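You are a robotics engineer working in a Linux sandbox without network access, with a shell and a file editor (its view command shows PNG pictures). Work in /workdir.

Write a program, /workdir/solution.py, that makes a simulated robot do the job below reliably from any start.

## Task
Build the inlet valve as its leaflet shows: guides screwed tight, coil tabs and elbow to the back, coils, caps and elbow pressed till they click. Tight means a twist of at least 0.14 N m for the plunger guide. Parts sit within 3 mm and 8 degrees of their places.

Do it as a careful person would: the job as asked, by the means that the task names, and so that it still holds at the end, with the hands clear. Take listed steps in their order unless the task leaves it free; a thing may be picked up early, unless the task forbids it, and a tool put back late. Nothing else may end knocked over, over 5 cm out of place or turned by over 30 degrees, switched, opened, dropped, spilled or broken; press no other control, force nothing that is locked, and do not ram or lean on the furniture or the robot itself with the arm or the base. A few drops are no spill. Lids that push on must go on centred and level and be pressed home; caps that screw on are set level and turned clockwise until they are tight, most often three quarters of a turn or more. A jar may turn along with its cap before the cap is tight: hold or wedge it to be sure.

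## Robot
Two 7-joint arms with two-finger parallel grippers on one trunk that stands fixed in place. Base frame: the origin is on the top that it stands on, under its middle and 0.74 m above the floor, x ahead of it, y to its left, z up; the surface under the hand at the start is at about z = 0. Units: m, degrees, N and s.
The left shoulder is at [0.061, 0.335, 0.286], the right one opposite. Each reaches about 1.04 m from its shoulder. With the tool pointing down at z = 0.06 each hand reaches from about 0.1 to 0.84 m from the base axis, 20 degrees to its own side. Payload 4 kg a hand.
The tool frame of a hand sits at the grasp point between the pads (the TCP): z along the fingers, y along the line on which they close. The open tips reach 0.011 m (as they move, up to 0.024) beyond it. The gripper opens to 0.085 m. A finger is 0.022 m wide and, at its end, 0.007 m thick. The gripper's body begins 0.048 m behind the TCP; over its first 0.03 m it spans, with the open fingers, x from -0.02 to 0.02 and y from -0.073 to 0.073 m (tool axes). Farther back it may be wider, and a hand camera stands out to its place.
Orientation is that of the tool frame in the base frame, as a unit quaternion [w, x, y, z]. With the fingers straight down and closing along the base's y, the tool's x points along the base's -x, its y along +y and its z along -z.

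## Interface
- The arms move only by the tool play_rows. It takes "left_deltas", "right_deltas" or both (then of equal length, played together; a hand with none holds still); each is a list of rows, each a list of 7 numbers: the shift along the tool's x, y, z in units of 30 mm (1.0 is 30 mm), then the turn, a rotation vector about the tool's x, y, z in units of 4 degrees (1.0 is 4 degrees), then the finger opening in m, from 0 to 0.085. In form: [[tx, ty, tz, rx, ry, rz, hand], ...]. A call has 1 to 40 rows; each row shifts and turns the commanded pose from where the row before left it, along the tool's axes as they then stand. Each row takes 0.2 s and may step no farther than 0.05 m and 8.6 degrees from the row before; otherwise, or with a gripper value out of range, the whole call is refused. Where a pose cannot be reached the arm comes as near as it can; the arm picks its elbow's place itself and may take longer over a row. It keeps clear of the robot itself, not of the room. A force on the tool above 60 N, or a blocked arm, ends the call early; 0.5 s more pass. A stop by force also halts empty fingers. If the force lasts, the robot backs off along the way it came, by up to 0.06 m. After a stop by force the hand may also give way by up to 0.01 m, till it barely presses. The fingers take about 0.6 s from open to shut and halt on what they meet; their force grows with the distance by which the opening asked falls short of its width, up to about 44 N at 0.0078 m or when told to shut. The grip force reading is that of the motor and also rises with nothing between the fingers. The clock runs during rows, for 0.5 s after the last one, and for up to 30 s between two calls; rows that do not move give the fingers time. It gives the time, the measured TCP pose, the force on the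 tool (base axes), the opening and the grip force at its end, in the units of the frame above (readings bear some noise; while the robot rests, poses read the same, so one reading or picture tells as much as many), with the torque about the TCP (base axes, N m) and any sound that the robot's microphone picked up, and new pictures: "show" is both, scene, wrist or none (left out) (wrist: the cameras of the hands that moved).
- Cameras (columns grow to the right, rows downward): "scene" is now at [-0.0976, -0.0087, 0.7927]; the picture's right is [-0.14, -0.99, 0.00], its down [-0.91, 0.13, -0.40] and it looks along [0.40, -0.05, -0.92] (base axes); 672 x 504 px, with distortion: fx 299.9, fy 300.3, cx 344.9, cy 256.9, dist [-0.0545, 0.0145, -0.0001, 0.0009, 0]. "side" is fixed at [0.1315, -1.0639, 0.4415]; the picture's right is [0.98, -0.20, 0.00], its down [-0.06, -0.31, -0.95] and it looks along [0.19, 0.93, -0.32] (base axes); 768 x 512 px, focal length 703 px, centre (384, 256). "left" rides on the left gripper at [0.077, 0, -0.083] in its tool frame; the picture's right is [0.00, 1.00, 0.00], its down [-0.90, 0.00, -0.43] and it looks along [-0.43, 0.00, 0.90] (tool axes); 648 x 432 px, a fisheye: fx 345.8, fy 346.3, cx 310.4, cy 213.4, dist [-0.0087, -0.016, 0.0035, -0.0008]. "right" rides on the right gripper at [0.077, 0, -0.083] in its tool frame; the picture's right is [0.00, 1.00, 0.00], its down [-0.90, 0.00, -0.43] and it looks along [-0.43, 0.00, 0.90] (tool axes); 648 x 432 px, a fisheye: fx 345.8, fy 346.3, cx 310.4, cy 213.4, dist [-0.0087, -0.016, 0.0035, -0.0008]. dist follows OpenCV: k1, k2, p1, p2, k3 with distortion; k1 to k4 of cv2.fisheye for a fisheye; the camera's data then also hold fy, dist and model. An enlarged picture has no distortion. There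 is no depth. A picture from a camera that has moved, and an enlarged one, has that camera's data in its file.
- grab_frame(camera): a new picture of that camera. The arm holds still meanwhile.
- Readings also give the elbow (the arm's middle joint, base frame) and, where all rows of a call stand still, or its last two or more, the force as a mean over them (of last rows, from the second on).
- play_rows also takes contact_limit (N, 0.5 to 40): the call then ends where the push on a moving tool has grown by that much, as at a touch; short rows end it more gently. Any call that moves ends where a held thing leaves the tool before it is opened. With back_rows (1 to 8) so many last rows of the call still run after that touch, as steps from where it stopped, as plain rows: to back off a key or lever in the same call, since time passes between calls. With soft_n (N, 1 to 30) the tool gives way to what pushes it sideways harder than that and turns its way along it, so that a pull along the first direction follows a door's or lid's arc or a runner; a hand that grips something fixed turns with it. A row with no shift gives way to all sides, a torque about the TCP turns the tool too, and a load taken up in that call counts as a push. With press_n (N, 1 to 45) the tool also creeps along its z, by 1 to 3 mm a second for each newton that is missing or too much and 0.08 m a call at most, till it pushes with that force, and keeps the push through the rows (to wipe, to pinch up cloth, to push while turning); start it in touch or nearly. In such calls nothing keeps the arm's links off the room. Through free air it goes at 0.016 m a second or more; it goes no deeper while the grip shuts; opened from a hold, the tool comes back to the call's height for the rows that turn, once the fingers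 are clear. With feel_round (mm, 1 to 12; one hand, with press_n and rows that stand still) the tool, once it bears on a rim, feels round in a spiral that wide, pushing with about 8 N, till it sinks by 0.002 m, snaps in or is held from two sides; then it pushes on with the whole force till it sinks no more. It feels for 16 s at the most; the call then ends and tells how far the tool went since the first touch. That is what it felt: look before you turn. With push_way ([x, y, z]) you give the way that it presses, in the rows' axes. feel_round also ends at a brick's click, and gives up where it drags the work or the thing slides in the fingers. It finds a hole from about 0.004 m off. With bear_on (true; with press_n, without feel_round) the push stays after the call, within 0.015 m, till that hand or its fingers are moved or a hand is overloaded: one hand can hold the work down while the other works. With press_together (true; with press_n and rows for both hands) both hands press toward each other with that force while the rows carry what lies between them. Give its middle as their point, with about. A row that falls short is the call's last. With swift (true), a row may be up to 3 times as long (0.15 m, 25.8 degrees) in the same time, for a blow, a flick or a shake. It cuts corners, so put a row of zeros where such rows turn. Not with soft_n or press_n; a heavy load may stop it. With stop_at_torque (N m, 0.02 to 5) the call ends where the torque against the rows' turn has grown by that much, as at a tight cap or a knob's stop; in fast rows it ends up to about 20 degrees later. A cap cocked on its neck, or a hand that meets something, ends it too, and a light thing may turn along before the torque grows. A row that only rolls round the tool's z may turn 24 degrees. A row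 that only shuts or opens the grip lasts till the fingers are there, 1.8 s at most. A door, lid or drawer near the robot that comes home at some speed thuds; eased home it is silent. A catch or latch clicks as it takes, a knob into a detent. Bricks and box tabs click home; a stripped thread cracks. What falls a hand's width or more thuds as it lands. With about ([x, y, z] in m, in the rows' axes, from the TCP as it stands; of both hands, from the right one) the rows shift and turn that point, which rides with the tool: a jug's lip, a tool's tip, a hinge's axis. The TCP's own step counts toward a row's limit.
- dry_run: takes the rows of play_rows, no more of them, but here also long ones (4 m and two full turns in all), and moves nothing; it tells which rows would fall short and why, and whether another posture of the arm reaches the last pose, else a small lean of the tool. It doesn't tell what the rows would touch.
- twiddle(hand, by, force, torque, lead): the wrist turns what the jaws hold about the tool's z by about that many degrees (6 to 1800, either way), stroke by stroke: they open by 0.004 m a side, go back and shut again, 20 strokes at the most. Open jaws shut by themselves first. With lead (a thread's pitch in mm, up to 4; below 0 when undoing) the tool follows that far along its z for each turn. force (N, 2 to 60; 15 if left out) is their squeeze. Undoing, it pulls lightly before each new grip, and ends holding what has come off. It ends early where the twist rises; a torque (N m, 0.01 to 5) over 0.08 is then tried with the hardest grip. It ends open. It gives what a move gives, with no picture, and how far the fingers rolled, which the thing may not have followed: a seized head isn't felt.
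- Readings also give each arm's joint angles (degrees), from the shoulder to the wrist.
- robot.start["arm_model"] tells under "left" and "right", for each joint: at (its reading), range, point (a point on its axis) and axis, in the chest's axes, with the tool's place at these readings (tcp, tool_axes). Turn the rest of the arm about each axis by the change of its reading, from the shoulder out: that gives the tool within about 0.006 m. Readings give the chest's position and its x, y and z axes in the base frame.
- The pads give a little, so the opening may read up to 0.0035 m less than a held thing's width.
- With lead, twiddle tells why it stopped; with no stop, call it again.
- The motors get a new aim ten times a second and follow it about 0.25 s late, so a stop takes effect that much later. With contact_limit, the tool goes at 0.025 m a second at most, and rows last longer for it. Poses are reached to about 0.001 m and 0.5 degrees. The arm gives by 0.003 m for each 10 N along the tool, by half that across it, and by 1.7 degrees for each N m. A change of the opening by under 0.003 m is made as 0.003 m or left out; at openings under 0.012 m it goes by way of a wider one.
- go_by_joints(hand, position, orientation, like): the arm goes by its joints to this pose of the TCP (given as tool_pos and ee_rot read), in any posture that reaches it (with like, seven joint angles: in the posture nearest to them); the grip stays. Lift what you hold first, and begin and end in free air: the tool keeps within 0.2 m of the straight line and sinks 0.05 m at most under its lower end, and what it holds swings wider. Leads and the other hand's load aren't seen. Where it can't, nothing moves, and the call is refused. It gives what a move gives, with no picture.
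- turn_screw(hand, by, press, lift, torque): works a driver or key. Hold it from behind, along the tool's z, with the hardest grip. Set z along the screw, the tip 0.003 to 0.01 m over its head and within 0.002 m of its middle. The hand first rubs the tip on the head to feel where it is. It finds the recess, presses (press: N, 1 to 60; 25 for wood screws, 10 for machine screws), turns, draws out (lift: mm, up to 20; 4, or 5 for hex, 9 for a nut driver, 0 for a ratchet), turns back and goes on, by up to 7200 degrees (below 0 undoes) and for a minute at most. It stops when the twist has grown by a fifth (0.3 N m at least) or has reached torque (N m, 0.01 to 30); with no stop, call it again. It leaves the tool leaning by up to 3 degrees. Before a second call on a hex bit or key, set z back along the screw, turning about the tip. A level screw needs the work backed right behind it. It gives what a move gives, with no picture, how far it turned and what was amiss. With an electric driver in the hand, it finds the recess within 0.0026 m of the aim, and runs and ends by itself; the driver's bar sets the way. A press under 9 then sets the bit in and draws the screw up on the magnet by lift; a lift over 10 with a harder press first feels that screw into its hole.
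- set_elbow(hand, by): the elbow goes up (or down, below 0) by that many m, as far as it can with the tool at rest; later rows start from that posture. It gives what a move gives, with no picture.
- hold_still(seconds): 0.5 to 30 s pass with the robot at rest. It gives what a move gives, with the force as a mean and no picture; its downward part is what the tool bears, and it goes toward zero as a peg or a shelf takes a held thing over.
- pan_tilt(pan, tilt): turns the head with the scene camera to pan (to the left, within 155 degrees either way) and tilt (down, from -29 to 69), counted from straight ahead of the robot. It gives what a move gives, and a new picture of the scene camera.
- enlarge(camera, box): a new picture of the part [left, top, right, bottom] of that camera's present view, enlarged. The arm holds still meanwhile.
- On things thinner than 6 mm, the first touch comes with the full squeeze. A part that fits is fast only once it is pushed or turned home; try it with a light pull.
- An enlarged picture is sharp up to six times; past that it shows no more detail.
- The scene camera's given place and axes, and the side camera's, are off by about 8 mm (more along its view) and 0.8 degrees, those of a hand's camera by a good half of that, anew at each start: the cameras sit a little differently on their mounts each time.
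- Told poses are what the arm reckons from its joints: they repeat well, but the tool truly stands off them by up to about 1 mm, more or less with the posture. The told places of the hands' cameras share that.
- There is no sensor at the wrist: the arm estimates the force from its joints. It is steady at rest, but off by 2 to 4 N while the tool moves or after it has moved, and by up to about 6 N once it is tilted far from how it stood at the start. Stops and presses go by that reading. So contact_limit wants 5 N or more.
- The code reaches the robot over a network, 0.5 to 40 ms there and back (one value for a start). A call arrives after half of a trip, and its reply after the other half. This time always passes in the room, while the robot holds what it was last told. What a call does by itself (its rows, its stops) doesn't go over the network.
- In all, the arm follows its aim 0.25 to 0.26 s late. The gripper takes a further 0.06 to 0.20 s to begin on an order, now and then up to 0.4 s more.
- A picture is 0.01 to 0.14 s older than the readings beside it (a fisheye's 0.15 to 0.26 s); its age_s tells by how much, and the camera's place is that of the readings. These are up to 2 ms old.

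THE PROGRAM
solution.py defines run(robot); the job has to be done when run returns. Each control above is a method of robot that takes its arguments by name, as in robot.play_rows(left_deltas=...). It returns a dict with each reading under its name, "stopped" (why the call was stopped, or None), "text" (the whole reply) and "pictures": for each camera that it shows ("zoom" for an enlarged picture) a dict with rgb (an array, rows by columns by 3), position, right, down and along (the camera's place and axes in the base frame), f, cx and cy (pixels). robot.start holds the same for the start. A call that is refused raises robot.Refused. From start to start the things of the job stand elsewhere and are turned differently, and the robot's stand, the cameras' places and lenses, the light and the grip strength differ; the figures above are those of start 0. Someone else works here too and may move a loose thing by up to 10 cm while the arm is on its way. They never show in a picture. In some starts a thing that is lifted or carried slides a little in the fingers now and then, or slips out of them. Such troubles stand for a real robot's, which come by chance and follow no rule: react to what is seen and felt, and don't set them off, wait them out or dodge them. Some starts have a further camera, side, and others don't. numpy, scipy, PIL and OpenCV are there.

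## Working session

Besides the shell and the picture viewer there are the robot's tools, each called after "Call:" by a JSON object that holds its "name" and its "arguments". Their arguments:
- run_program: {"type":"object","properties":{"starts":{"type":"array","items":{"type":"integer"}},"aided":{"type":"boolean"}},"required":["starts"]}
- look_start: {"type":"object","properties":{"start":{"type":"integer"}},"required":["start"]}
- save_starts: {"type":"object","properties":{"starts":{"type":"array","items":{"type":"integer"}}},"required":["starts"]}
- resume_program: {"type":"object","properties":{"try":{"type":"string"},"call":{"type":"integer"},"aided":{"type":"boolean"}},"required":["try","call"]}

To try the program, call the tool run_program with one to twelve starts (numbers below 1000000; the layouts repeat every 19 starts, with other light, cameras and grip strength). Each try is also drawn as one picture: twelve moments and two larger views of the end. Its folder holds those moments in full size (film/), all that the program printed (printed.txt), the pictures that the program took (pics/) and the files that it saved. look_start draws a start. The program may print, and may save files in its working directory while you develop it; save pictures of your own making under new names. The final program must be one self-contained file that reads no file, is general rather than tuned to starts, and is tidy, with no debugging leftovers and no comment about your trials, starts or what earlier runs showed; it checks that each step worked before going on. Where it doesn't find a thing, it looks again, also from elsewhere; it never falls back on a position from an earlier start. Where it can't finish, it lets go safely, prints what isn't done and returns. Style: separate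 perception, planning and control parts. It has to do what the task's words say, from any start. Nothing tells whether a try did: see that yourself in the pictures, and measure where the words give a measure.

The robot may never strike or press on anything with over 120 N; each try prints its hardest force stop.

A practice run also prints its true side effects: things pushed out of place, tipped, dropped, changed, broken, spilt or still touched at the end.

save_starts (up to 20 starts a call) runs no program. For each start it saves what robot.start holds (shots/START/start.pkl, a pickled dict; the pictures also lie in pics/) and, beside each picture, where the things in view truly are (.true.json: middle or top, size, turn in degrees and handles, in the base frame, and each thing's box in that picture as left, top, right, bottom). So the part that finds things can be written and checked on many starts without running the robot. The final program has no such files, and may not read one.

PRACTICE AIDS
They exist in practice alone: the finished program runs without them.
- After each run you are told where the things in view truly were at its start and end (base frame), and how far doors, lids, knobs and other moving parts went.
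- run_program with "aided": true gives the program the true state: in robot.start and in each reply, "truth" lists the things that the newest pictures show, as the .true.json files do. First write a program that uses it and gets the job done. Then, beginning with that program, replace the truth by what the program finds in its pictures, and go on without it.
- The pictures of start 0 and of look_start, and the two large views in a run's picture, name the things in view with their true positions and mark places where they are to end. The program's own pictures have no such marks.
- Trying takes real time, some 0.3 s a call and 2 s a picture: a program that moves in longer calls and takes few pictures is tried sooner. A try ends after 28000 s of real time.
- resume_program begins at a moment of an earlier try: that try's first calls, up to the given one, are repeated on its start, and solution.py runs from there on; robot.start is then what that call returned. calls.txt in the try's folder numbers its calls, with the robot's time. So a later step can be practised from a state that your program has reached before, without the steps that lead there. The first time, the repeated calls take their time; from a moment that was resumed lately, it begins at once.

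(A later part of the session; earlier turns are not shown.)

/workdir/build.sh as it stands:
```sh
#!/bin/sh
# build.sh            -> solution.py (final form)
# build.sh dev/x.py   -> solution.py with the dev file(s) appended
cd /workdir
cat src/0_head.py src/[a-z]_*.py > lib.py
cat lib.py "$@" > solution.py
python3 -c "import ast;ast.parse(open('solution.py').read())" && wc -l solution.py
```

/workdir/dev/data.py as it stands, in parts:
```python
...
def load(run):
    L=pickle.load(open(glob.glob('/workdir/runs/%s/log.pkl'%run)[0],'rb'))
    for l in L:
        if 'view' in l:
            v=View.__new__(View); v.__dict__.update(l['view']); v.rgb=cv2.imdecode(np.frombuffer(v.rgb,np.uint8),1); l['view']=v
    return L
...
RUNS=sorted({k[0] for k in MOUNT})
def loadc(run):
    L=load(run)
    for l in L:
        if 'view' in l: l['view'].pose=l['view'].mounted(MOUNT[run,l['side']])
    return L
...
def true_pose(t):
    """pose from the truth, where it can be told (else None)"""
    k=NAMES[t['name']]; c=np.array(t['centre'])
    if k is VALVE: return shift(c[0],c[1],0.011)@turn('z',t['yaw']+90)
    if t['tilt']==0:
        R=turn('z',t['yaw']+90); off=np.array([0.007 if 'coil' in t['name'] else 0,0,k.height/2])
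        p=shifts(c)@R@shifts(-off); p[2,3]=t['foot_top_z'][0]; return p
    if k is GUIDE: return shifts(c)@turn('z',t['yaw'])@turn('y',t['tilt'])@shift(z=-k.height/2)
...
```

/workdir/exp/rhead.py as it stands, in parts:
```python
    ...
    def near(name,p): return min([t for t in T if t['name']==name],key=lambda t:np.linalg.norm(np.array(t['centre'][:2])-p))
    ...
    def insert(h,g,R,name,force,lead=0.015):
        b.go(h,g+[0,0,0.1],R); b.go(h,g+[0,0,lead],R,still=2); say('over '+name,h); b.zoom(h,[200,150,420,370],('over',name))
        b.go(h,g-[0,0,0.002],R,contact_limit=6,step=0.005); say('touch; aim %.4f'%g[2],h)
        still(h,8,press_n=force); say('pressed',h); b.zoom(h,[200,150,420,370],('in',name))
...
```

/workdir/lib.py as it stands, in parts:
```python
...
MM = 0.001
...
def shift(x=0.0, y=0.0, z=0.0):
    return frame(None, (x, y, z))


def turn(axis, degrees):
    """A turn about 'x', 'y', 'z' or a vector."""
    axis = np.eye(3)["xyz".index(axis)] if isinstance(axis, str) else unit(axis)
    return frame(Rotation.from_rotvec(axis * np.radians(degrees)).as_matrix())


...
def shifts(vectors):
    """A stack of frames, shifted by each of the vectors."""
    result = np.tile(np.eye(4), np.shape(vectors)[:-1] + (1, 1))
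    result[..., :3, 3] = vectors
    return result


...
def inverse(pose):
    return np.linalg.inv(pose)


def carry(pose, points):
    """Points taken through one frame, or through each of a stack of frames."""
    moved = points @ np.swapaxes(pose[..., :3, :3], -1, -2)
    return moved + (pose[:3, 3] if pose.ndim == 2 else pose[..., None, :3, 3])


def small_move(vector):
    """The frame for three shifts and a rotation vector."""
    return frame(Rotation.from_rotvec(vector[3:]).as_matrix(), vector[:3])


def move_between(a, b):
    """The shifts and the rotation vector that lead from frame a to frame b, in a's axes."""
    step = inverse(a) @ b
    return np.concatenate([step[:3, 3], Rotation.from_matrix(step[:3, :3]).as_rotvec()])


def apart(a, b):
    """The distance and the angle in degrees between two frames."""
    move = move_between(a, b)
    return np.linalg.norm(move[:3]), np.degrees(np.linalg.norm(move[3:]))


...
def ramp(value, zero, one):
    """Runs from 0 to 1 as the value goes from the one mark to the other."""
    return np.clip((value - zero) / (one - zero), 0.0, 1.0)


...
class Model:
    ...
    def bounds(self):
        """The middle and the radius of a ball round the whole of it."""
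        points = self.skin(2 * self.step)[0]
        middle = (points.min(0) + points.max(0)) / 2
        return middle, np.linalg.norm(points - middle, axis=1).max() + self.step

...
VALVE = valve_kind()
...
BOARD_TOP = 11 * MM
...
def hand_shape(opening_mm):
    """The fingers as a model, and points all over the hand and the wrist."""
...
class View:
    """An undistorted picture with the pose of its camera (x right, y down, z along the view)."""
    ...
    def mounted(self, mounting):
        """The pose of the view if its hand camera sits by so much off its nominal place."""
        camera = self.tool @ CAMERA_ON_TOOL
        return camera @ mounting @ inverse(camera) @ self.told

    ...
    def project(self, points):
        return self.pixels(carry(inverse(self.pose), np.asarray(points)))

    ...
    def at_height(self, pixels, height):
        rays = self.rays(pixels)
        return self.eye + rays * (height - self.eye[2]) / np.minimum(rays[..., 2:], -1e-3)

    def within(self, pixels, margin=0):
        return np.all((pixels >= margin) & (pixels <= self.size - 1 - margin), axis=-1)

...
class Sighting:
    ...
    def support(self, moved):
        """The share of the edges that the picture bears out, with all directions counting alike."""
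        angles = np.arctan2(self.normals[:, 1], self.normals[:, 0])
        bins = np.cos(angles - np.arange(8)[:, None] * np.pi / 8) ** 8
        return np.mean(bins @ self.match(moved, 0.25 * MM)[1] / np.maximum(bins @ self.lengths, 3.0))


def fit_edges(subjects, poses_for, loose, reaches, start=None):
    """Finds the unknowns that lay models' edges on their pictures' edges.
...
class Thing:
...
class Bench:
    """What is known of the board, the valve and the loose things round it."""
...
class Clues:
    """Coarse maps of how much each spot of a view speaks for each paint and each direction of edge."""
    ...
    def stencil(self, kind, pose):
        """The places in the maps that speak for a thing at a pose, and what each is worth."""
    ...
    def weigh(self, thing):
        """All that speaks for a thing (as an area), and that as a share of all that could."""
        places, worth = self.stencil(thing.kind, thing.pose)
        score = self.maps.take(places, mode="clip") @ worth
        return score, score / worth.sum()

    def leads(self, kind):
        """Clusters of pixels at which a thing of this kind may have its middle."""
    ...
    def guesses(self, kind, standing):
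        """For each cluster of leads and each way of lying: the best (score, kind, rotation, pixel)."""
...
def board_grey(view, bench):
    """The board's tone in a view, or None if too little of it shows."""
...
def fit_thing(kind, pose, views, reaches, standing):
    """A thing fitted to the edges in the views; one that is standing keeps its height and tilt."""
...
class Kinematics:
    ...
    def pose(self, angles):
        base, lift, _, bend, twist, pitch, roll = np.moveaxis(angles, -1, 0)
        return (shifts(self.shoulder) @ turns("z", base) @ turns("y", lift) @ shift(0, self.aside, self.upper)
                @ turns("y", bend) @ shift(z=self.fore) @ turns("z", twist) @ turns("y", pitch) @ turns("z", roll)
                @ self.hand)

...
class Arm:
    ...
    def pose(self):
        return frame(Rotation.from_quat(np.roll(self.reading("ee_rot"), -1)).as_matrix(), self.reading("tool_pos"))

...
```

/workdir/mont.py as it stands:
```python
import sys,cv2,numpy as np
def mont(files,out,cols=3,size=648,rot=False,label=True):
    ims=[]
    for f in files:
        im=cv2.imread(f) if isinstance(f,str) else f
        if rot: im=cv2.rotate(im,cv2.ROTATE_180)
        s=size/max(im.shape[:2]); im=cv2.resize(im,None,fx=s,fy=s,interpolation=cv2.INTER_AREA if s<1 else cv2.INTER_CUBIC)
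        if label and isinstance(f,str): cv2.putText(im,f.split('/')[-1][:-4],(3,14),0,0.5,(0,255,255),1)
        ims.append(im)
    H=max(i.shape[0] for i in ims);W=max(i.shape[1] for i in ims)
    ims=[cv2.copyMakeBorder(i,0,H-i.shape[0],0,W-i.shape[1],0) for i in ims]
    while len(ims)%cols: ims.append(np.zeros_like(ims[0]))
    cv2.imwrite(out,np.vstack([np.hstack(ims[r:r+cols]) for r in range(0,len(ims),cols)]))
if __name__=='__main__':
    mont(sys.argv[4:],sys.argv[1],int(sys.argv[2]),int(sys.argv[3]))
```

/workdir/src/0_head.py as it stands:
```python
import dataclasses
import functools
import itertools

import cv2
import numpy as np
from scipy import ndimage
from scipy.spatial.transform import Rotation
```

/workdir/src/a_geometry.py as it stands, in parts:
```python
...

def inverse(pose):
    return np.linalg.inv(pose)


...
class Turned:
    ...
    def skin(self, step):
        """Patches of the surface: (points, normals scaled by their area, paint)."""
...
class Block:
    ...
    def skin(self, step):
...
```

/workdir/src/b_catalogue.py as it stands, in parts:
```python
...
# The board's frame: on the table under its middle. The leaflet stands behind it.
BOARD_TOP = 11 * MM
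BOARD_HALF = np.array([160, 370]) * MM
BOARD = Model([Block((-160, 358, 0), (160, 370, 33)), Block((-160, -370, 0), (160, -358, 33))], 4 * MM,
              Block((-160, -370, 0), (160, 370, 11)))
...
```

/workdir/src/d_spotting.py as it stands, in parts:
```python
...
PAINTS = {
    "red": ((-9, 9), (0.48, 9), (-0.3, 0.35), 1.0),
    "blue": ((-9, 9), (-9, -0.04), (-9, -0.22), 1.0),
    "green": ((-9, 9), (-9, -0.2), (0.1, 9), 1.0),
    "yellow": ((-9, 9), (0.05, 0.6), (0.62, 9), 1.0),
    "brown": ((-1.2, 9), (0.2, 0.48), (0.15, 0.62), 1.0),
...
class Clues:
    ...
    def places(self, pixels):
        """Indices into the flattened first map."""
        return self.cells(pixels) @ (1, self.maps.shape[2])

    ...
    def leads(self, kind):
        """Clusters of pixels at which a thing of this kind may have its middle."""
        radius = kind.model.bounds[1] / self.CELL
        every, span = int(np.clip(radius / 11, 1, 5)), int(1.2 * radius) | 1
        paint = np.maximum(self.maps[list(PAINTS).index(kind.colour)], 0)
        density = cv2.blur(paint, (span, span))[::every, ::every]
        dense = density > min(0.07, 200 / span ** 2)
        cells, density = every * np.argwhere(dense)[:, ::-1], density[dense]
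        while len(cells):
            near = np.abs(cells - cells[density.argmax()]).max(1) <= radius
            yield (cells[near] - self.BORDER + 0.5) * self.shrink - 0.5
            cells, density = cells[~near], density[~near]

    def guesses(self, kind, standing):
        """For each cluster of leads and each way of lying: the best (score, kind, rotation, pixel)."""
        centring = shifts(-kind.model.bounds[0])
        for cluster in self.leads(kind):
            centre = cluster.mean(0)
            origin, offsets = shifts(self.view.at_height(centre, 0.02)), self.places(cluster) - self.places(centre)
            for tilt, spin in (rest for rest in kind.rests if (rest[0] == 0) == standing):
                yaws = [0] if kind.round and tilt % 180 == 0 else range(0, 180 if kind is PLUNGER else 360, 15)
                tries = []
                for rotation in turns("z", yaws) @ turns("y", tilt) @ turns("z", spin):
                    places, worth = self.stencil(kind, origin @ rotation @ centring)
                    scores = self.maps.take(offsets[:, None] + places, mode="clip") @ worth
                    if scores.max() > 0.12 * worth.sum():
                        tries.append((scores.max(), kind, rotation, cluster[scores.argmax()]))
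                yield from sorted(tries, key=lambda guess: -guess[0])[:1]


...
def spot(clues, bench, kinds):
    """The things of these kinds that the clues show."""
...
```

View /workdir/pics/a.png

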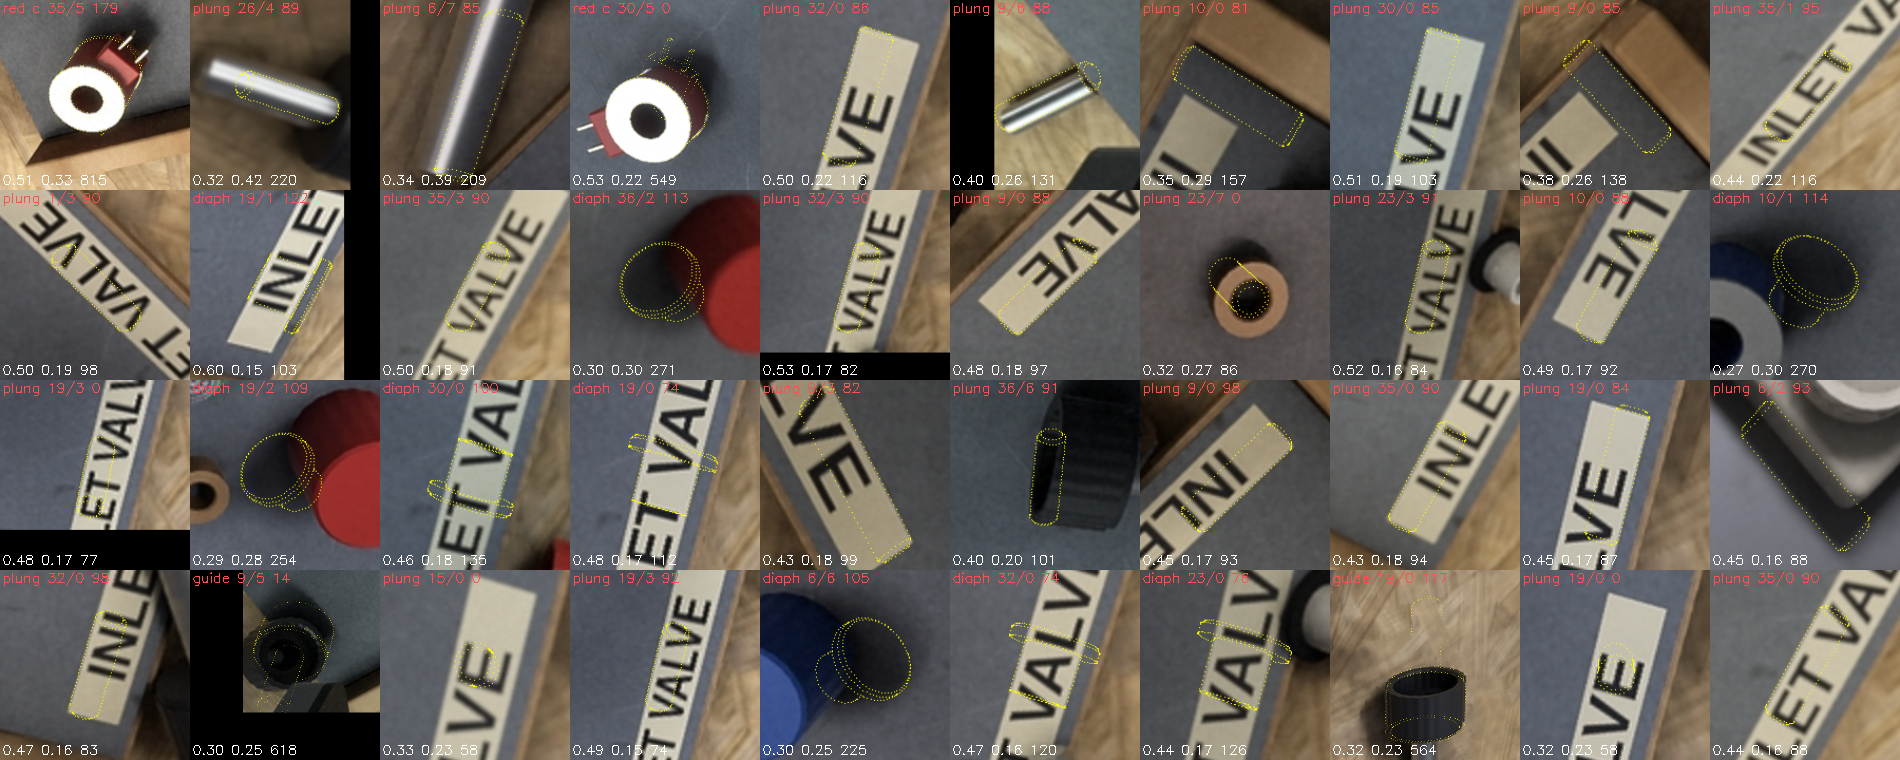

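```bash
cd /workdir && python3 - <<'E'
import sys; sys.path.insert(0,'dev')
from data import *
for r in RUNS[1:4]:
    L=load(r); T=L[0]['truth']; bench=Bench(L[0]['board']); tv=true_pose([t for t in T if t['name']=='valve body'][0]); out=[]
    for l in [l for l in L if l['tag']=='valve'][::2]:
            v=l['view']; v.blinds=[(hand_shape(85)[0],v.tool)]; g=board_grey(v,bench)
            c=Clues(v,g); G=list(c.guesses(VALVE,True)); th=fit_thing(VALVE,tv,[v],(8,4,2,1),True)
            pl,w=c.stencil(VALVE,th.pose); lay=pl//c.maps[0].size; val=c.maps.take(pl,mode='clip')
            print(r,g,[ (round(x[0]*1e6),x[3].round()) for x in G],len(list(c.leads(VALVE))),np.round(c.weigh(th),3),th.support.round(2),{int(k):(round(float(w[np.minimum(lay,8)==k].sum()*1e6)),round(float(val[np.minimum(lay,8)==k].mean()),2)) for k in np.unique(np.minimum(lay,8))})
E
```

```text
018_start10 [4.382  4.4067 4.4427] [] 1 [0.004 0.24 ] 0.35 {0: (344, -0.6), 1: (392, 0.01), 6: (5207, 0.23), 8: (8851, 0.25)}
018_start10 [4.2047 4.2195 4.2485] [] 2 [0.005 0.312] 0.31 {0: (447, 0.82), 1: (426, 0.55), 6: (5410, 0.38), 8: (8225, 0.24)}
018_start10 [4.382  4.4308 4.4543] [] 1 [0.003 0.245] 0.26 {0: (186, 0.2), 1: (195, 0.0), 6: (5449, 0.31), 8: (7680, 0.28)}
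018_start15 [4.5643 4.5951 4.625 ] [] 2 [0.005 0.366] 0.49 {0: (385, 0.4), 1: (339, 0.11), 6: (5210, 0.45), 8: (8952, 0.35)}
018_start15 [4.4427 4.4773 4.5109] [] 2 [0.004 0.289] 0.3 {0: (414, 0.27), 1: (440, 0.34), 6: (5495, 0.32), 8: (8128, 0.31)}
018_start15 [4.5643 4.585  4.5951] [] 1 [0.003 0.225] 0.58 {0: (227, 0.19), 1: (329, 0.14), 6: (5558, 0.21), 8: (7347, 0.32)}
018_start6 [4.4659 4.4659 4.5326] [] 1 [0.003 0.222] 0.27 {0: (402, 0.64), 1: (355, -0.2), 6: (5118, 0.37), 8: (9078, 0.18)}
018_start6 [4.5747 4.585  4.654 ] [] 5 [0.003 0.218] 0.46 {0: (227, 0.14), 1: (329, 0.43), 6: (5558, 0.18), 8: (7347, 0.33)}
018_start6 [4.4067 4.4067 4.4543] [] 3 [0.003 0.235] 0.29 {0: (207, 0.2), 1: (225, 0.2), 6: (5446, 0.22), 8: (7669, 0.28)}
```

```bash
cd /workdir && python3 - <<'E'
def sub(path, old, new, count=1):
    s=open(path).read(); assert s.count(old)>=1, (path, old); open(path,'w').write(s.replace(old,new,count))
sub('src/d_spotting.py','min(0.07, 200 / span ** 2)','min(0.07, 50 / span ** 2)')
sub('src/d_spotting.py','.max(1) <= radius\n','.max(1) <= min(radius, 36)\n')
sub('src/d_spotting.py','every, span = int(np.clip(radius / 11, 1, 5)), int(1.2 * radius) | 1','every, span = int(np.clip(radius / 11, 1, 3)), int(1.2 * radius) | 1')
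sub('src/d_spotting.py','''        centring = shifts(-kind.model.bounds[0])
''','''        centring, height = shifts(-kind.model.bounds[0]), BOARD_TOP + min(kind.model.bounds[1] / 2, 23 * MM)
''')
sub('src/d_spotting.py','''            origin, offsets = shifts(self.view.at_height(centre, 0.02))''','''            origin, offsets = shifts(self.view.at_height(centre, height))''')
sub('src/d_spotting.py','min(0.07, 50 / span ** 2)','(0.004 if kind is VALVE else 0.07)')
E
sh build.sh; cat > dev/t_valve.py <<'E'
import sys; sys.path.insert(0,'dev')
from data import *
t0=time.time()
for r in RUNS:
    L=load(r); T=L[0]['truth']; b=[t for t in T if 'board' in t['name']][0]['centre']; bench=Bench(L[0]['board']); tv=true_pose([t for t in T if t['name']=='valve body'][0]); out=[]
    for l in L:
        if l['tag']=='valve':
            v=l['view']; v.blinds=[(hand_shape(85)[0],v.tool)]; g=board_grey(v,bench)
            F=spot(Clues(v,g),bench,[VALVE]) if g is not None else None
            out.append('none' if not F else '%.0f/%.0f %.2f %.2f'%(apart(F[0].pose,tv)[0]*1e3,apart(F[0].pose,tv)[1],F[0].support,F[0].share))
    print(r,out)
print(time.time()-t0)
E
python3 dev/t_valve.py
```

```text
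1212 solution.py
017_start1 ['3/0 0.36 0.29', 'none', '2/0 0.28 0.16', '5/1 0.31 0.30', 'none', 'none']
018_start10 ['3/0 0.35 0.24', '1/0 0.28 0.23', 'none', '1/0 0.30 0.24', '2/0 0.26 0.24', '2/0 0.31 0.29']
018_start15 ['2/0 0.49 0.37', '2/0 0.38 0.37', '4/0 0.30 0.29', '7/0 0.37 0.30', '9/0 0.58 0.22', '8/0 0.56 0.33']
018_start6 ['8/0 0.27 0.25', 'none', '10/0 0.46 0.22', '4/0 0.40 0.33', '5/0 0.30 0.24', 'none']
018_start9 ['none', 'none', '1/0 0.27 0.22', 'none', 'none', '3/0 0.50 0.32']
019_start19 ['2/1 0.39 0.36', 'none', 'none', 'none', 'none', 'none']
019_start23 ['3/0 0.33 0.31', '3/0 0.28 0.26', '2/1 0.26 0.26', 'none', '2/1 0.39 0.29', '1/1 0.32 0.30']
019_start26 ['1/0 0.60 0.37', '2/0 0.60 0.38', '2/0 0.63 0.32', '6/0 0.33 0.31', '6/0 0.33 0.33', '4/0 0.31 0.31']
019_start30 ['3/0 0.58 0.35', '2/0 0.57 0.36', 'none', '8/0 0.36 0.27', '8/0 0.46 0.37', 'none']
019_start32 ['none', 'none', '6/1 0.26 0.17', '5/0 0.36 0.28', '6/1 0.55 0.34', 'none']
019_start35 ['none', '3/0 0.36 0.22', '3/0 0.44 0.32', 'none', '2/0 0.30 0.28', 'none']
019_start36 ['4/1 0.44 0.37', 'none', '5/0 0.40 0.33', '4/1 0.33 0.26', '2/1 0.32 0.30', 'none']
23.12112808227539
```

```bash
cd /workdir && cat > src/d_finding.py <<'E'


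def find_board(views, cell):
    """The rough pose of the board, a grey rectangle with wood round it, or None."""
    xs, ys = np.arange(-0.1, 0.8, cell), np.arange(-0.8, 0.8, cell)
    floor = np.stack(np.broadcast_arrays(xs[:, None], ys, BOARD_TOP), -1)
    total, count = np.zeros((2, len(xs), len(ys)), np.float32)
    for view in views:
        tones = np.log(view.rgb.astype(np.float32) + 10)
        pixels = view.project(floor).astype(np.float32)
        seen = view.within(pixels)
        total += seen * cv2.remap(cv2.GaussianBlur(tones[..., 0] - tones[..., 2], (0, 0), 1.5), pixels, None,
                                  cv2.INTER_LINEAR)
        count += seen
    warmth = total / np.maximum(count, 1)
    wood = np.where(count > 0, ramp(warmth, *np.percentile(warmth[count > 0], (35, 75))), 0.3).astype(np.float32)
    grey_half = BOARD_HALF[::-1] - (RAIL_WIDTH, 0)
    inner, outer = (2 * np.rint((grey_half + rim) / cell).astype(int) + 1 for rim in (0, 40 * MM))
    best, best_score = None, 0.2
    for yaw in range(-12, 13):
        grid = carry(turn("z", yaw), floor)
        turned = cv2.remap(wood, np.float32((grid[..., 1::-1] - (ys[0], xs[0])) / cell), None, cv2.INTER_LINEAR)
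        inside, whole = (cv2.boxFilter(turned, -1, tuple(size), normalize=False) for size in (inner, outer))
        score = (whole - inside) / (outer.prod() - inner.prod()) - 2 * inside / inner.prod()
        where = np.unravel_index(score.argmax(), score.shape)
        if score[where] > best_score:
            best, best_score = shift(*grid[where][:2]) @ turn("z", yaw), score[where]
    return best


def slid(pose, unknowns):
    """A pose moved along its own x and y and turned about its own z."""
    return pose @ small_move(np.array([unknowns[0], unknowns[1], 0, 0, 0, unknowns[2]]))


def fit_level(model, pose, views, reaches):
    """The pose of something that stands level, fitted to the views, and its support in each."""
    cameras = [inverse(view.pose) for view in views]
    unknowns, support = fit_edges([(view, model) for view in views], lambda u: cameras @ slid(pose, u),
                                  (5 * MM, 5 * MM, 0.05), np.array(reaches) * MM)
    return slid(pose, unknowns), support


def find_valve(clues, bench):
    """The valve as one view shows it, though its camera is not calibrated, or None."""
    guesses = sorted(clues.guesses(VALVE, True), key=lambda guess: -guess[0])
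    for _, _, rotation, pixel in guesses[:3]:
        place = clues.view.at_height(pixel, BOARD_TOP + VALVE.model.bounds[0][2])
        found = fit_thing(VALVE, shift(*place[:2], BOARD_TOP) @ rotation, [clues.view], (8, 5, 3, 1.5), False)
        if found.support > 0.4 and found.tilt < 5:
            heading = np.degrees(np.arctan2(found.pose[1, 0], found.pose[0, 0]))
            return Thing(VALVE, shift(*found.pose[:2, 3], BOARD_TOP) @ turn("z", heading), found.support)
    return None


def calibrate(views, valve):
    """How a hand camera sits on its mount, from several views of the valve; and the valve's pose."""
    def poses_for(u):
        return [inverse(view.mounted(small_move(u[3:]))) @ slid(valve.pose, u) for view in views]

    unknowns, support = fit_edges([(view, VALVE.model) for view in views], poses_for,
                                  [5 * MM, 5 * MM, 0.05] + [4 * MM] * 3 + [0.01] * 3,
                                  np.array([9, 6, 4, 2.5, 1.5, 1]) * MM)
    return small_move(unknowns[3:]), Thing(VALVE, slid(valve.pose, unknowns), support.min())
E
python3 - <<'E'
def sub(path, old, new, count=1):
    s=open(path).read(); assert s.count(old)>=1, (path, old); open(path,'w').write(s.replace(old,new,count))
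sub('/workdir/src/b_catalogue.py','BOARD_TOP = 11 * MM\n','BOARD_TOP, RAIL_WIDTH = 11 * MM, 12 * MM\n')
sub('/workdir/dev/t_valve.py','F=spot(Clues(v,g),bench,[VALVE])','F=[x for x in [find_valve(Clues(v,g),bench)] if x]')
sub('/workdir/dev/t_valve.py','''    print(r,out)''','''    print(r,out)
    V=[l['view'] for l in loadc(r) if l['tag']=='tile']; t1=time.time()
    B=find_board(V,4*MM); B2,s=fit_level(BOARD,B,V,(8,5,3,1.5))
    print('     board',((B[:2,3]-b[:2])*1e3).round(1),((B2[:2,3]-b[:2])*1e3).round(1),np.degrees(B2[1,0]).round(2),s.round(2),round(time.time()-t1,1))''')
E
sh build.sh; python3 dev/t_valve.py; cat dev/t_board.py
```

```text
1256 solution.py
017_start1 ['3/0 0.64 0.00', 'none', '3/0 0.63 0.00', '5/1 0.69 0.00', 'none', 'none']
     board [-1.5  0.1] [1.  0.5] -0.18 [0.33 0.23 0.14 0.31 0.69 0.26 0.06 0.26] 0.5
018_start10 ['3/0 0.67 0.00', '2/0 0.58 0.00', 'none', '2/0 0.71 0.00', '4/0 0.62 0.00', '3/0 0.62 0.00']
     board [-5.  2.] [ 0.2 -0.5] -0.34 [0.25 0.42 0.42 0.23 0.55 0.76 0.51 0.27] 0.5
018_start15 ['2/0 0.62 0.00', '2/0 0.57 0.00', '3/0 0.62 0.00', '8/0 0.67 0.00', '10/0 0.60 0.00', '9/0 0.59 0.00']
     board [-5.  4.] [0.5 3.1] 0.06 [0.31 0.4  0.28 0.22 0.39 0.29 0.16 0.18] 0.5
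018_start6 ['9/0 0.66 0.00', 'none', '11/0 0.61 0.00', '4/0 0.66 0.00', '4/0 0.66 0.00', 'none']
     board [-1. -4.] [0.6 1. ] -0.03 [0.59 0.22 0.26 0.34 0.61 0.34 0.08 0.36] 0.4
018_start9 ['2/0 0.63 0.00', 'none', '3/0 0.59 0.00', 'none', 'none', '3/0 0.58 0.00']
     board [-5.  4.] [-0.3 -1.6] 0.06 [0.31 0.35 0.34 0.25 0.09 0.23 0.27 0.16] 0.4
019_start19 ['3/1 0.67 0.00', 'none', 'none', '3/0 0.61 0.00', 'none', 'none']
     board [-5.  4.] [-1.   0.1] 0.03 [0.34 0.41 0.31 0.22 0.35 0.48 0.46 0.23] 0.4
019_start23 ['3/0 0.63 0.00', '2/0 0.58 0.00', '2/0 0.65 0.00', 'none', '4/1 0.57 0.00', '2/1 0.59 0.00']
     board [-5.  4.] [0.5 1.6] -0.03 [0.25 0.3  0.23 0.2  0.24 0.76 0.37 0.28] 0.4
019_start26 ['1/0 0.65 0.00', '1/0 0.60 0.00', '2/0 0.66 0.00', '5/0 0.62 0.00', '6/0 0.59 0.00', '5/0 0.57 0.00']
     board [-2.2  6.1] [-0.2  2.2] -0.11 [0.18 0.29 0.31 0.2  0.34 0.24 0.15 0.21] 0.4
019_start30 ['3/0 0.65 0.00', '2/0 0.60 0.00', 'none', '8/0 0.70 0.00', '9/0 0.61 0.00', 'none']
     board [-5. -2.] [-0.6  0.2] -0.06 [0.5  0.52 0.36 0.27 0.5  0.6  0.56 0.24] 0.4
019_start32 ['6/0 0.67 0.00', '9/0 0.62 0.00', '9/0 0.68 0.00', '6/0 0.70 0.00', '7/0 0.59 0.00', 'none']
     board [-5.  4.] [-0.2  0.3] -0.06 [0.44 0.59 0.39 0.3  0.28 0.46 0.41 0.22] 0.4
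019_start35 ['none', '2/0 0.59 0.00', '3/0 0.54 0.00', '4/0 0.70 0.00', '3/0 0.60 0.00', 'none']
     board [-5.  4.] [-0.  1.] -0.04 [0.37 0.37 0.28 0.27 0.48 0.55 0.43 0.14] 0.4
019_start36 ['4/0 0.59 0.00', 'none', '5/1 0.49 0.00', '4/1 0.69 0.00', '2/1 0.60 0.00', 'none']
     board [-5.  4.] [0.2 0.6] 0.11 [0.27 0.34 0.33 0.23 0.35 0.42 0.47 0.1 ] 0.4
32.2936155796051
import sys,pickle,json; sys.path.insert(0,'.')
from lib import *
import time
for i in range(19):
    s=pickle.load(open(f'shots/{i}/start.pkl','rb')); T=json.load(open(f'shots/{i}/pics/000_scene.true.json'))['things']
    b=[t for t in T if 'board' in t['name']][0]
    t0=time.time(); p=find_board(View(s['pictures']['scene']))
    print(i,None if p is None else (np.round((p[:2,3]-b['centre'][:2])*1000),round(np.degrees(np.arctan2(p[1,0],p[0,0])))),b['yaw'],round(time.time()-t0,2))
```

```bash
cd /workdir && python3 - <<'E'
import sys; sys.path.insert(0,'dev')
from data import *
for r,idx in (('019_start19',(1,2,4)),('018_start9',(1,3,4))):
    L=load(r); T=L[0]['truth']; bench=Bench(L[0]['board']); tv=true_pose([t for t in T if t['name']=='valve body'][0]); out=[]
    for l in [[l for l in L if l['tag']=='valve'][i] for i in idx]:
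            v=l['view']; v.blinds=[(hand_shape(85)[0],v.tool)]; g=board_grey(v,bench)
            if g is None: print('nogrey'); continue
            c=Clues(v,g); G=sorted(c.guesses(VALVE,True),key=lambda g:-g[0]); th=fit_thing(VALVE,tv,[v],(8,4,2,1),False)
            print(r,g,[ (round(x[0]*1e6),x[3].round()) for x in G[:3]],v.project(th.middle).round(),min(np.linalg.norm(l-v.project(th.middle),axis=1).min() for l in c.leads(VALVE)),np.round(c.weigh(th),3),th.support.round(2))
E
```

```text
019_start19 [4.5433 4.585  4.6728] [] [326. 359.] 4.661521341784831 [0.004 0.271] 0.69
019_start19 [4.5109 4.5539 4.6347] [] [329. 359.] 2.990335861858708 [0.005 0.349] 0.59
019_start19 [4.4308 4.4773 4.5539] [] [338. 356.] 2.2543371923537974 [0.005 0.343] 0.52
018_start9 [4.382  4.382  4.3567] [] [328. 358.] 2.909581584864848 [0.004 0.317] 0.57
018_start9 [4.382  4.4659 4.4773] [] [336. 356.] 4.545073489839354 [0.005 0.307] 0.7
018_start9 [4.4067 4.4773 4.4659] [] [340. 354.] 4.362020938855911 [0.004 0.315] 0.58
```

```bash
cd /workdir && python3 - <<'E'
def sub(path, old, new, count=1):
    s=open(path).read(); assert s.count(old)>=1, (path, old); open(path,'w').write(s.replace(old,new,count))
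sub('src/d_spotting.py','(0.004 if kind is VALVE else 0.07)','0.07')
sub('src/d_spotting.py','.max(1) <= min(radius, 36)\n','.max(1) <= radius\n')
sub('src/d_spotting.py','BOARD_TOP + min(kind.model.bounds[1] / 2, 23 * MM)','BOARD_TOP + kind.model.bounds[1] / 2')
s=open('src/d_finding.py').read()
a=s.index('def find_valve'); b=s.index('def calibrate')
s=s[:a]+'''def find_valve(clues, near):
    """The valve as one view shows it, though its camera is not calibrated, or None."""
    points, normals, paints = VALVE.model.skin(5 * MM)
    chosen = (normals[:, 2] > 0) & np.isin(paints, list(PAINTS))
    layers = np.array([list(PAINTS).index(paint) for paint in paints[chosen]]) * clues.maps[0].size
    worth = normals[chosen, 2] * np.where(paints[chosen] == "white", 0.2, 1.0)
    reach = np.arange(-0.12, 0.12, 5 * MM)
    poses = shifts([(near[0] + x, near[1] + y, BOARD_TOP) for x in reach for y in reach])
    poses = np.vstack([poses @ turn("z", yaw) for yaw in range(-24, 25, 6)])
    scores = np.concatenate([clues.maps.take(layers + clues.places(clues.view.project(carry(some, points[chosen]))),
                                             mode="clip") @ worth for some in np.array_split(poses, 20)])
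    for _ in range(3):
        best = poses[scores.argmax()]
        found = fit_thing(VALVE, best, [clues.view], (9, 6, 4, 2.5, 1.5), False)
        if found.support > 0.45 and found.tilt < 5:
            return Thing(VALVE, shift(*found.pose[:2, 3], BOARD_TOP) @ turn("z", heading(found.pose)), found.support)
        scores[np.linalg.norm(poses[:, :3, 3] - best[:3, 3], axis=1) < 12 * MM] = -np.inf
    return None


'''+s[b:]
open('src/d_finding.py','w').write(s)
sub('src/a_geometry.py','''def inverse(pose):''','''def heading(pose):
    """The direction of a frame's x axis as seen from above, in degrees."""
    return np.degrees(np.arctan2(pose[..., 1, 0], pose[..., 0, 0]))


def inverse(pose):''')
sub('dev/t_valve.py','find_valve(Clues(v,g),bench)','find_valve(Clues(v,g),tv[:2,3]+np.random.uniform(-.08,.08,2))')
s=open('dev/t_valve.py').read(); a=s.index("    V=[l['view']"); b=s.index("print(time.time()-t0)"); open('dev/t_valve.py','w').write(s[:a]+s[b:])
sub('dev/t_board.py',"find_board(View(s['pictures']['scene']))","find_board([View(s['pictures']['scene'])],5*MM)")
E
sh build.sh; python3 dev/t_valve.py; python3 dev/t_board.py | tr '\n' ';'
```

```text
1269 solution.py
017_start1 ['3/0 0.64 0.00', 'none', 'none', '5/1 0.69 0.00', 'none', '5/1 0.53 0.00']
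018_start10 ['none', '2/0 0.58 0.00', '2/0 0.60 0.00', 'none', '4/0 0.62 0.00', '3/0 0.61 0.00']
018_start15 ['2/0 0.62 0.00', '2/0 0.57 0.00', '3/0 0.62 0.00', '8/0 0.67 0.00', '10/0 0.60 0.00', '9/0 0.59 0.00']
018_start6 ['9/0 0.66 0.00', '11/0 0.63 0.00', '11/0 0.61 0.00', '4/0 0.66 0.00', 'none', '3/0 0.56 0.00']
018_start9 ['2/0 0.63 0.00', 'none', '3/0 0.59 0.00', '5/0 0.68 0.00', '5/0 0.58 0.00', '3/0 0.58 0.00']
019_start19 ['3/1 0.67 0.00', 'none', '2/1 0.57 0.00', 'none', '4/0 0.51 0.00', 'none']
019_start23 ['3/0 0.64 0.00', '2/0 0.58 0.00', '2/0 0.65 0.00', '3/1 0.70 0.00', '4/1 0.57 0.00', '2/1 0.59 0.00']
019_start26 ['1/0 0.64 0.00', '1/0 0.60 0.00', '2/0 0.66 0.00', '5/0 0.62 0.00', '6/0 0.58 0.00', '5/0 0.57 0.00']
019_start30 ['3/0 0.65 0.00', '2/0 0.60 0.00', '1/0 0.62 0.00', '8/0 0.70 0.00', '9/0 0.61 0.00', '8/0 0.64 0.00']
019_start32 ['none', '9/0 0.62 0.00', '9/0 0.69 0.00', '6/0 0.70 0.00', '7/0 0.59 0.00', '5/0 0.61 0.00']
019_start35 ['none', '2/0 0.59 0.00', '3/0 0.54 0.00', 'none', '3/0 0.60 0.00', '4/0 0.62 0.00']
019_start36 ['none', 'none', '5/1 0.49 0.00', '4/1 0.69 0.00', '2/1 0.60 0.00', '4/1 0.60 0.00']
53.577564001083374
0 (array([-21.,  15.]), 0) -90.0 0.05;1 (array([-6., 10.]), 0) -90.0 0.04;2 (array([ -4., -17.]), -2) -90.0 0.04;3 (array([ 4., -5.]), 0) -90.0 0.04;4 (array([ 3., -6.]), -1) -90.0 0.04;5 (array([-11.,  20.]), 0) -90.0 0.04;6 (array([ -1., -12.]), -2) -90.0 0.04;7 (array([-6., 10.]), 0) -90.0 0.04;8 (array([-6., 10.]), 0) -90.0 0.04;9 (array([-6.,  5.]), 0) -90.0 0.04;10 (array([15.,  4.]), -1) -90.0 0.04;11 (array([-3., -2.]), -2) -90.0 0.04;12 (array([-1., -6.]), -1) -90.0 0.04;13 (array([-1.,  0.]), 0) -90.0 0.04;14 (array([ 4., 30.]), 0) -90.0 0.04;15 (array([ -6., -10.]), 0) -90.0 0.04;16 (array([ 14., -20.]), 0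) -90.0 0.04;17 (array([-1., 10.]), 0) -90.0 0.04;18 (array([-11.,   4.]), -2) -90.0 0.04;
```

```bash
cd /workdir && python3 - <<'E'
import sys; sys.path.insert(0,'dev')
from data import *
import lib
orig=lib.fit_thing
def ft(kind,pose,views,reaches,st):
    th=orig(kind,pose,views,reaches,st); print('   from',(move_between(tv,pose)*[1e3,1e3,1e3,57,57,57]).round(0),'to',(move_between(tv,th.pose)*[1e3,1e3,1e3,57,57,57]).round(0),th.support.round(2)); return th
lib.fit_thing=ft
for r,idx in (('019_start19',(1,3)),('019_start36',(0,1)),('018_start10',(0,3))):
    L=load(r); T=L[0]['truth']; bench=Bench(L[0]['board']); tv=true_pose([t for t in T if t['name']=='valve body'][0]); out=[]
    for l in [[l for l in L if l['tag']=='valve'][i] for i in idx]:
            v=l['view']; v.blinds=[(hand_shape(85)[0],v.tool)]; g=board_grey(v,bench)
            print(r,g); find_valve(Clues(v,g),tv[:2,3]+0.0025)
E
```

```text
019_start19 [4.5433 4.585  4.6728]
   from [-118.  118.    0.    0.    0.   12.] to [-118.  121.    0.    2.    1.   18.] 0.12
   from [ 113. -118.    0.    0.    0.   18.] to [ 109. -116.    0.    4.    6.   23.] 0.07
   from [-102.  118.    0.    0.    0.   12.] to [-106.  119.    0.   -3.    5.   18.] 0.08
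019_start19 [4.5747 4.6347 4.7185]
   from [ 3. -2.  0.  0.  0.  0.] to [ 2. -2. -5.  0. -1.  0.] 0.6
019_start36 [4.4998 4.5109 4.5109]
   from [-2. -2.  0.  0.  0.  0.] to [-2. -3. -2. -0. -0.  0.] 0.59
019_start36 [4.5539 4.5643 4.5747]
   from [-118.  118.    0.    0.    0.    6.] to [-117.  118.   -0.    3.    1.   -3.] 0.07
   from [ 118. -118.    0.    0.    0.   12.] to [ 116. -117.    0.    4.    3.   17.] 0.03
   from [-102.  118.    0.    0.    0.   12.] to [-103.  117.    0.   -1.    1.   14.] 0.05
018_start10 [4.382  4.4067 4.4427]
   from [3. 3. 0. 0. 0. 0.] to [ 2. -1. -4.  0. -0.  0.] 0.66
018_start10 [4.5218 4.585  4.6492]
   from [-2.  3.  0.  0.  0.  6.] to [ 2.  0.  5. -0. -0. -0.] 0.71
```

```bash
cd /workdir && python3 - <<'E'
def sub(path, old, new, count=1):
    s=open(path).read(); assert s.count(old)>=1, (path, old); open(path,'w').write(s.replace(old,new,count))
sub('src/d_finding.py','''    scores = np.concatenate([clues.maps.take(layers + clues.places(clues.view.project(carry(some, points[chosen]))),
                                             mode="clip") @ worth for some in np.array_split(poses, 20)])
''','''    shown = np.maximum(clues.maps, 0)
    scores = np.concatenate([shown.take(layers + clues.places(clues.view.project(carry(some, points[chosen]))),
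                                        mode="clip") @ worth for some in np.array_split(poses, 20)])
''')
sub('src/d_finding.py','VALVE.model.skin(5 * MM)','VALVE.model.skin(7 * MM)')
E
sh build.sh; python3 dev/t_valve.py | tr ',' '\n' | grep -c none
```

```text
1270 solution.py
0
```

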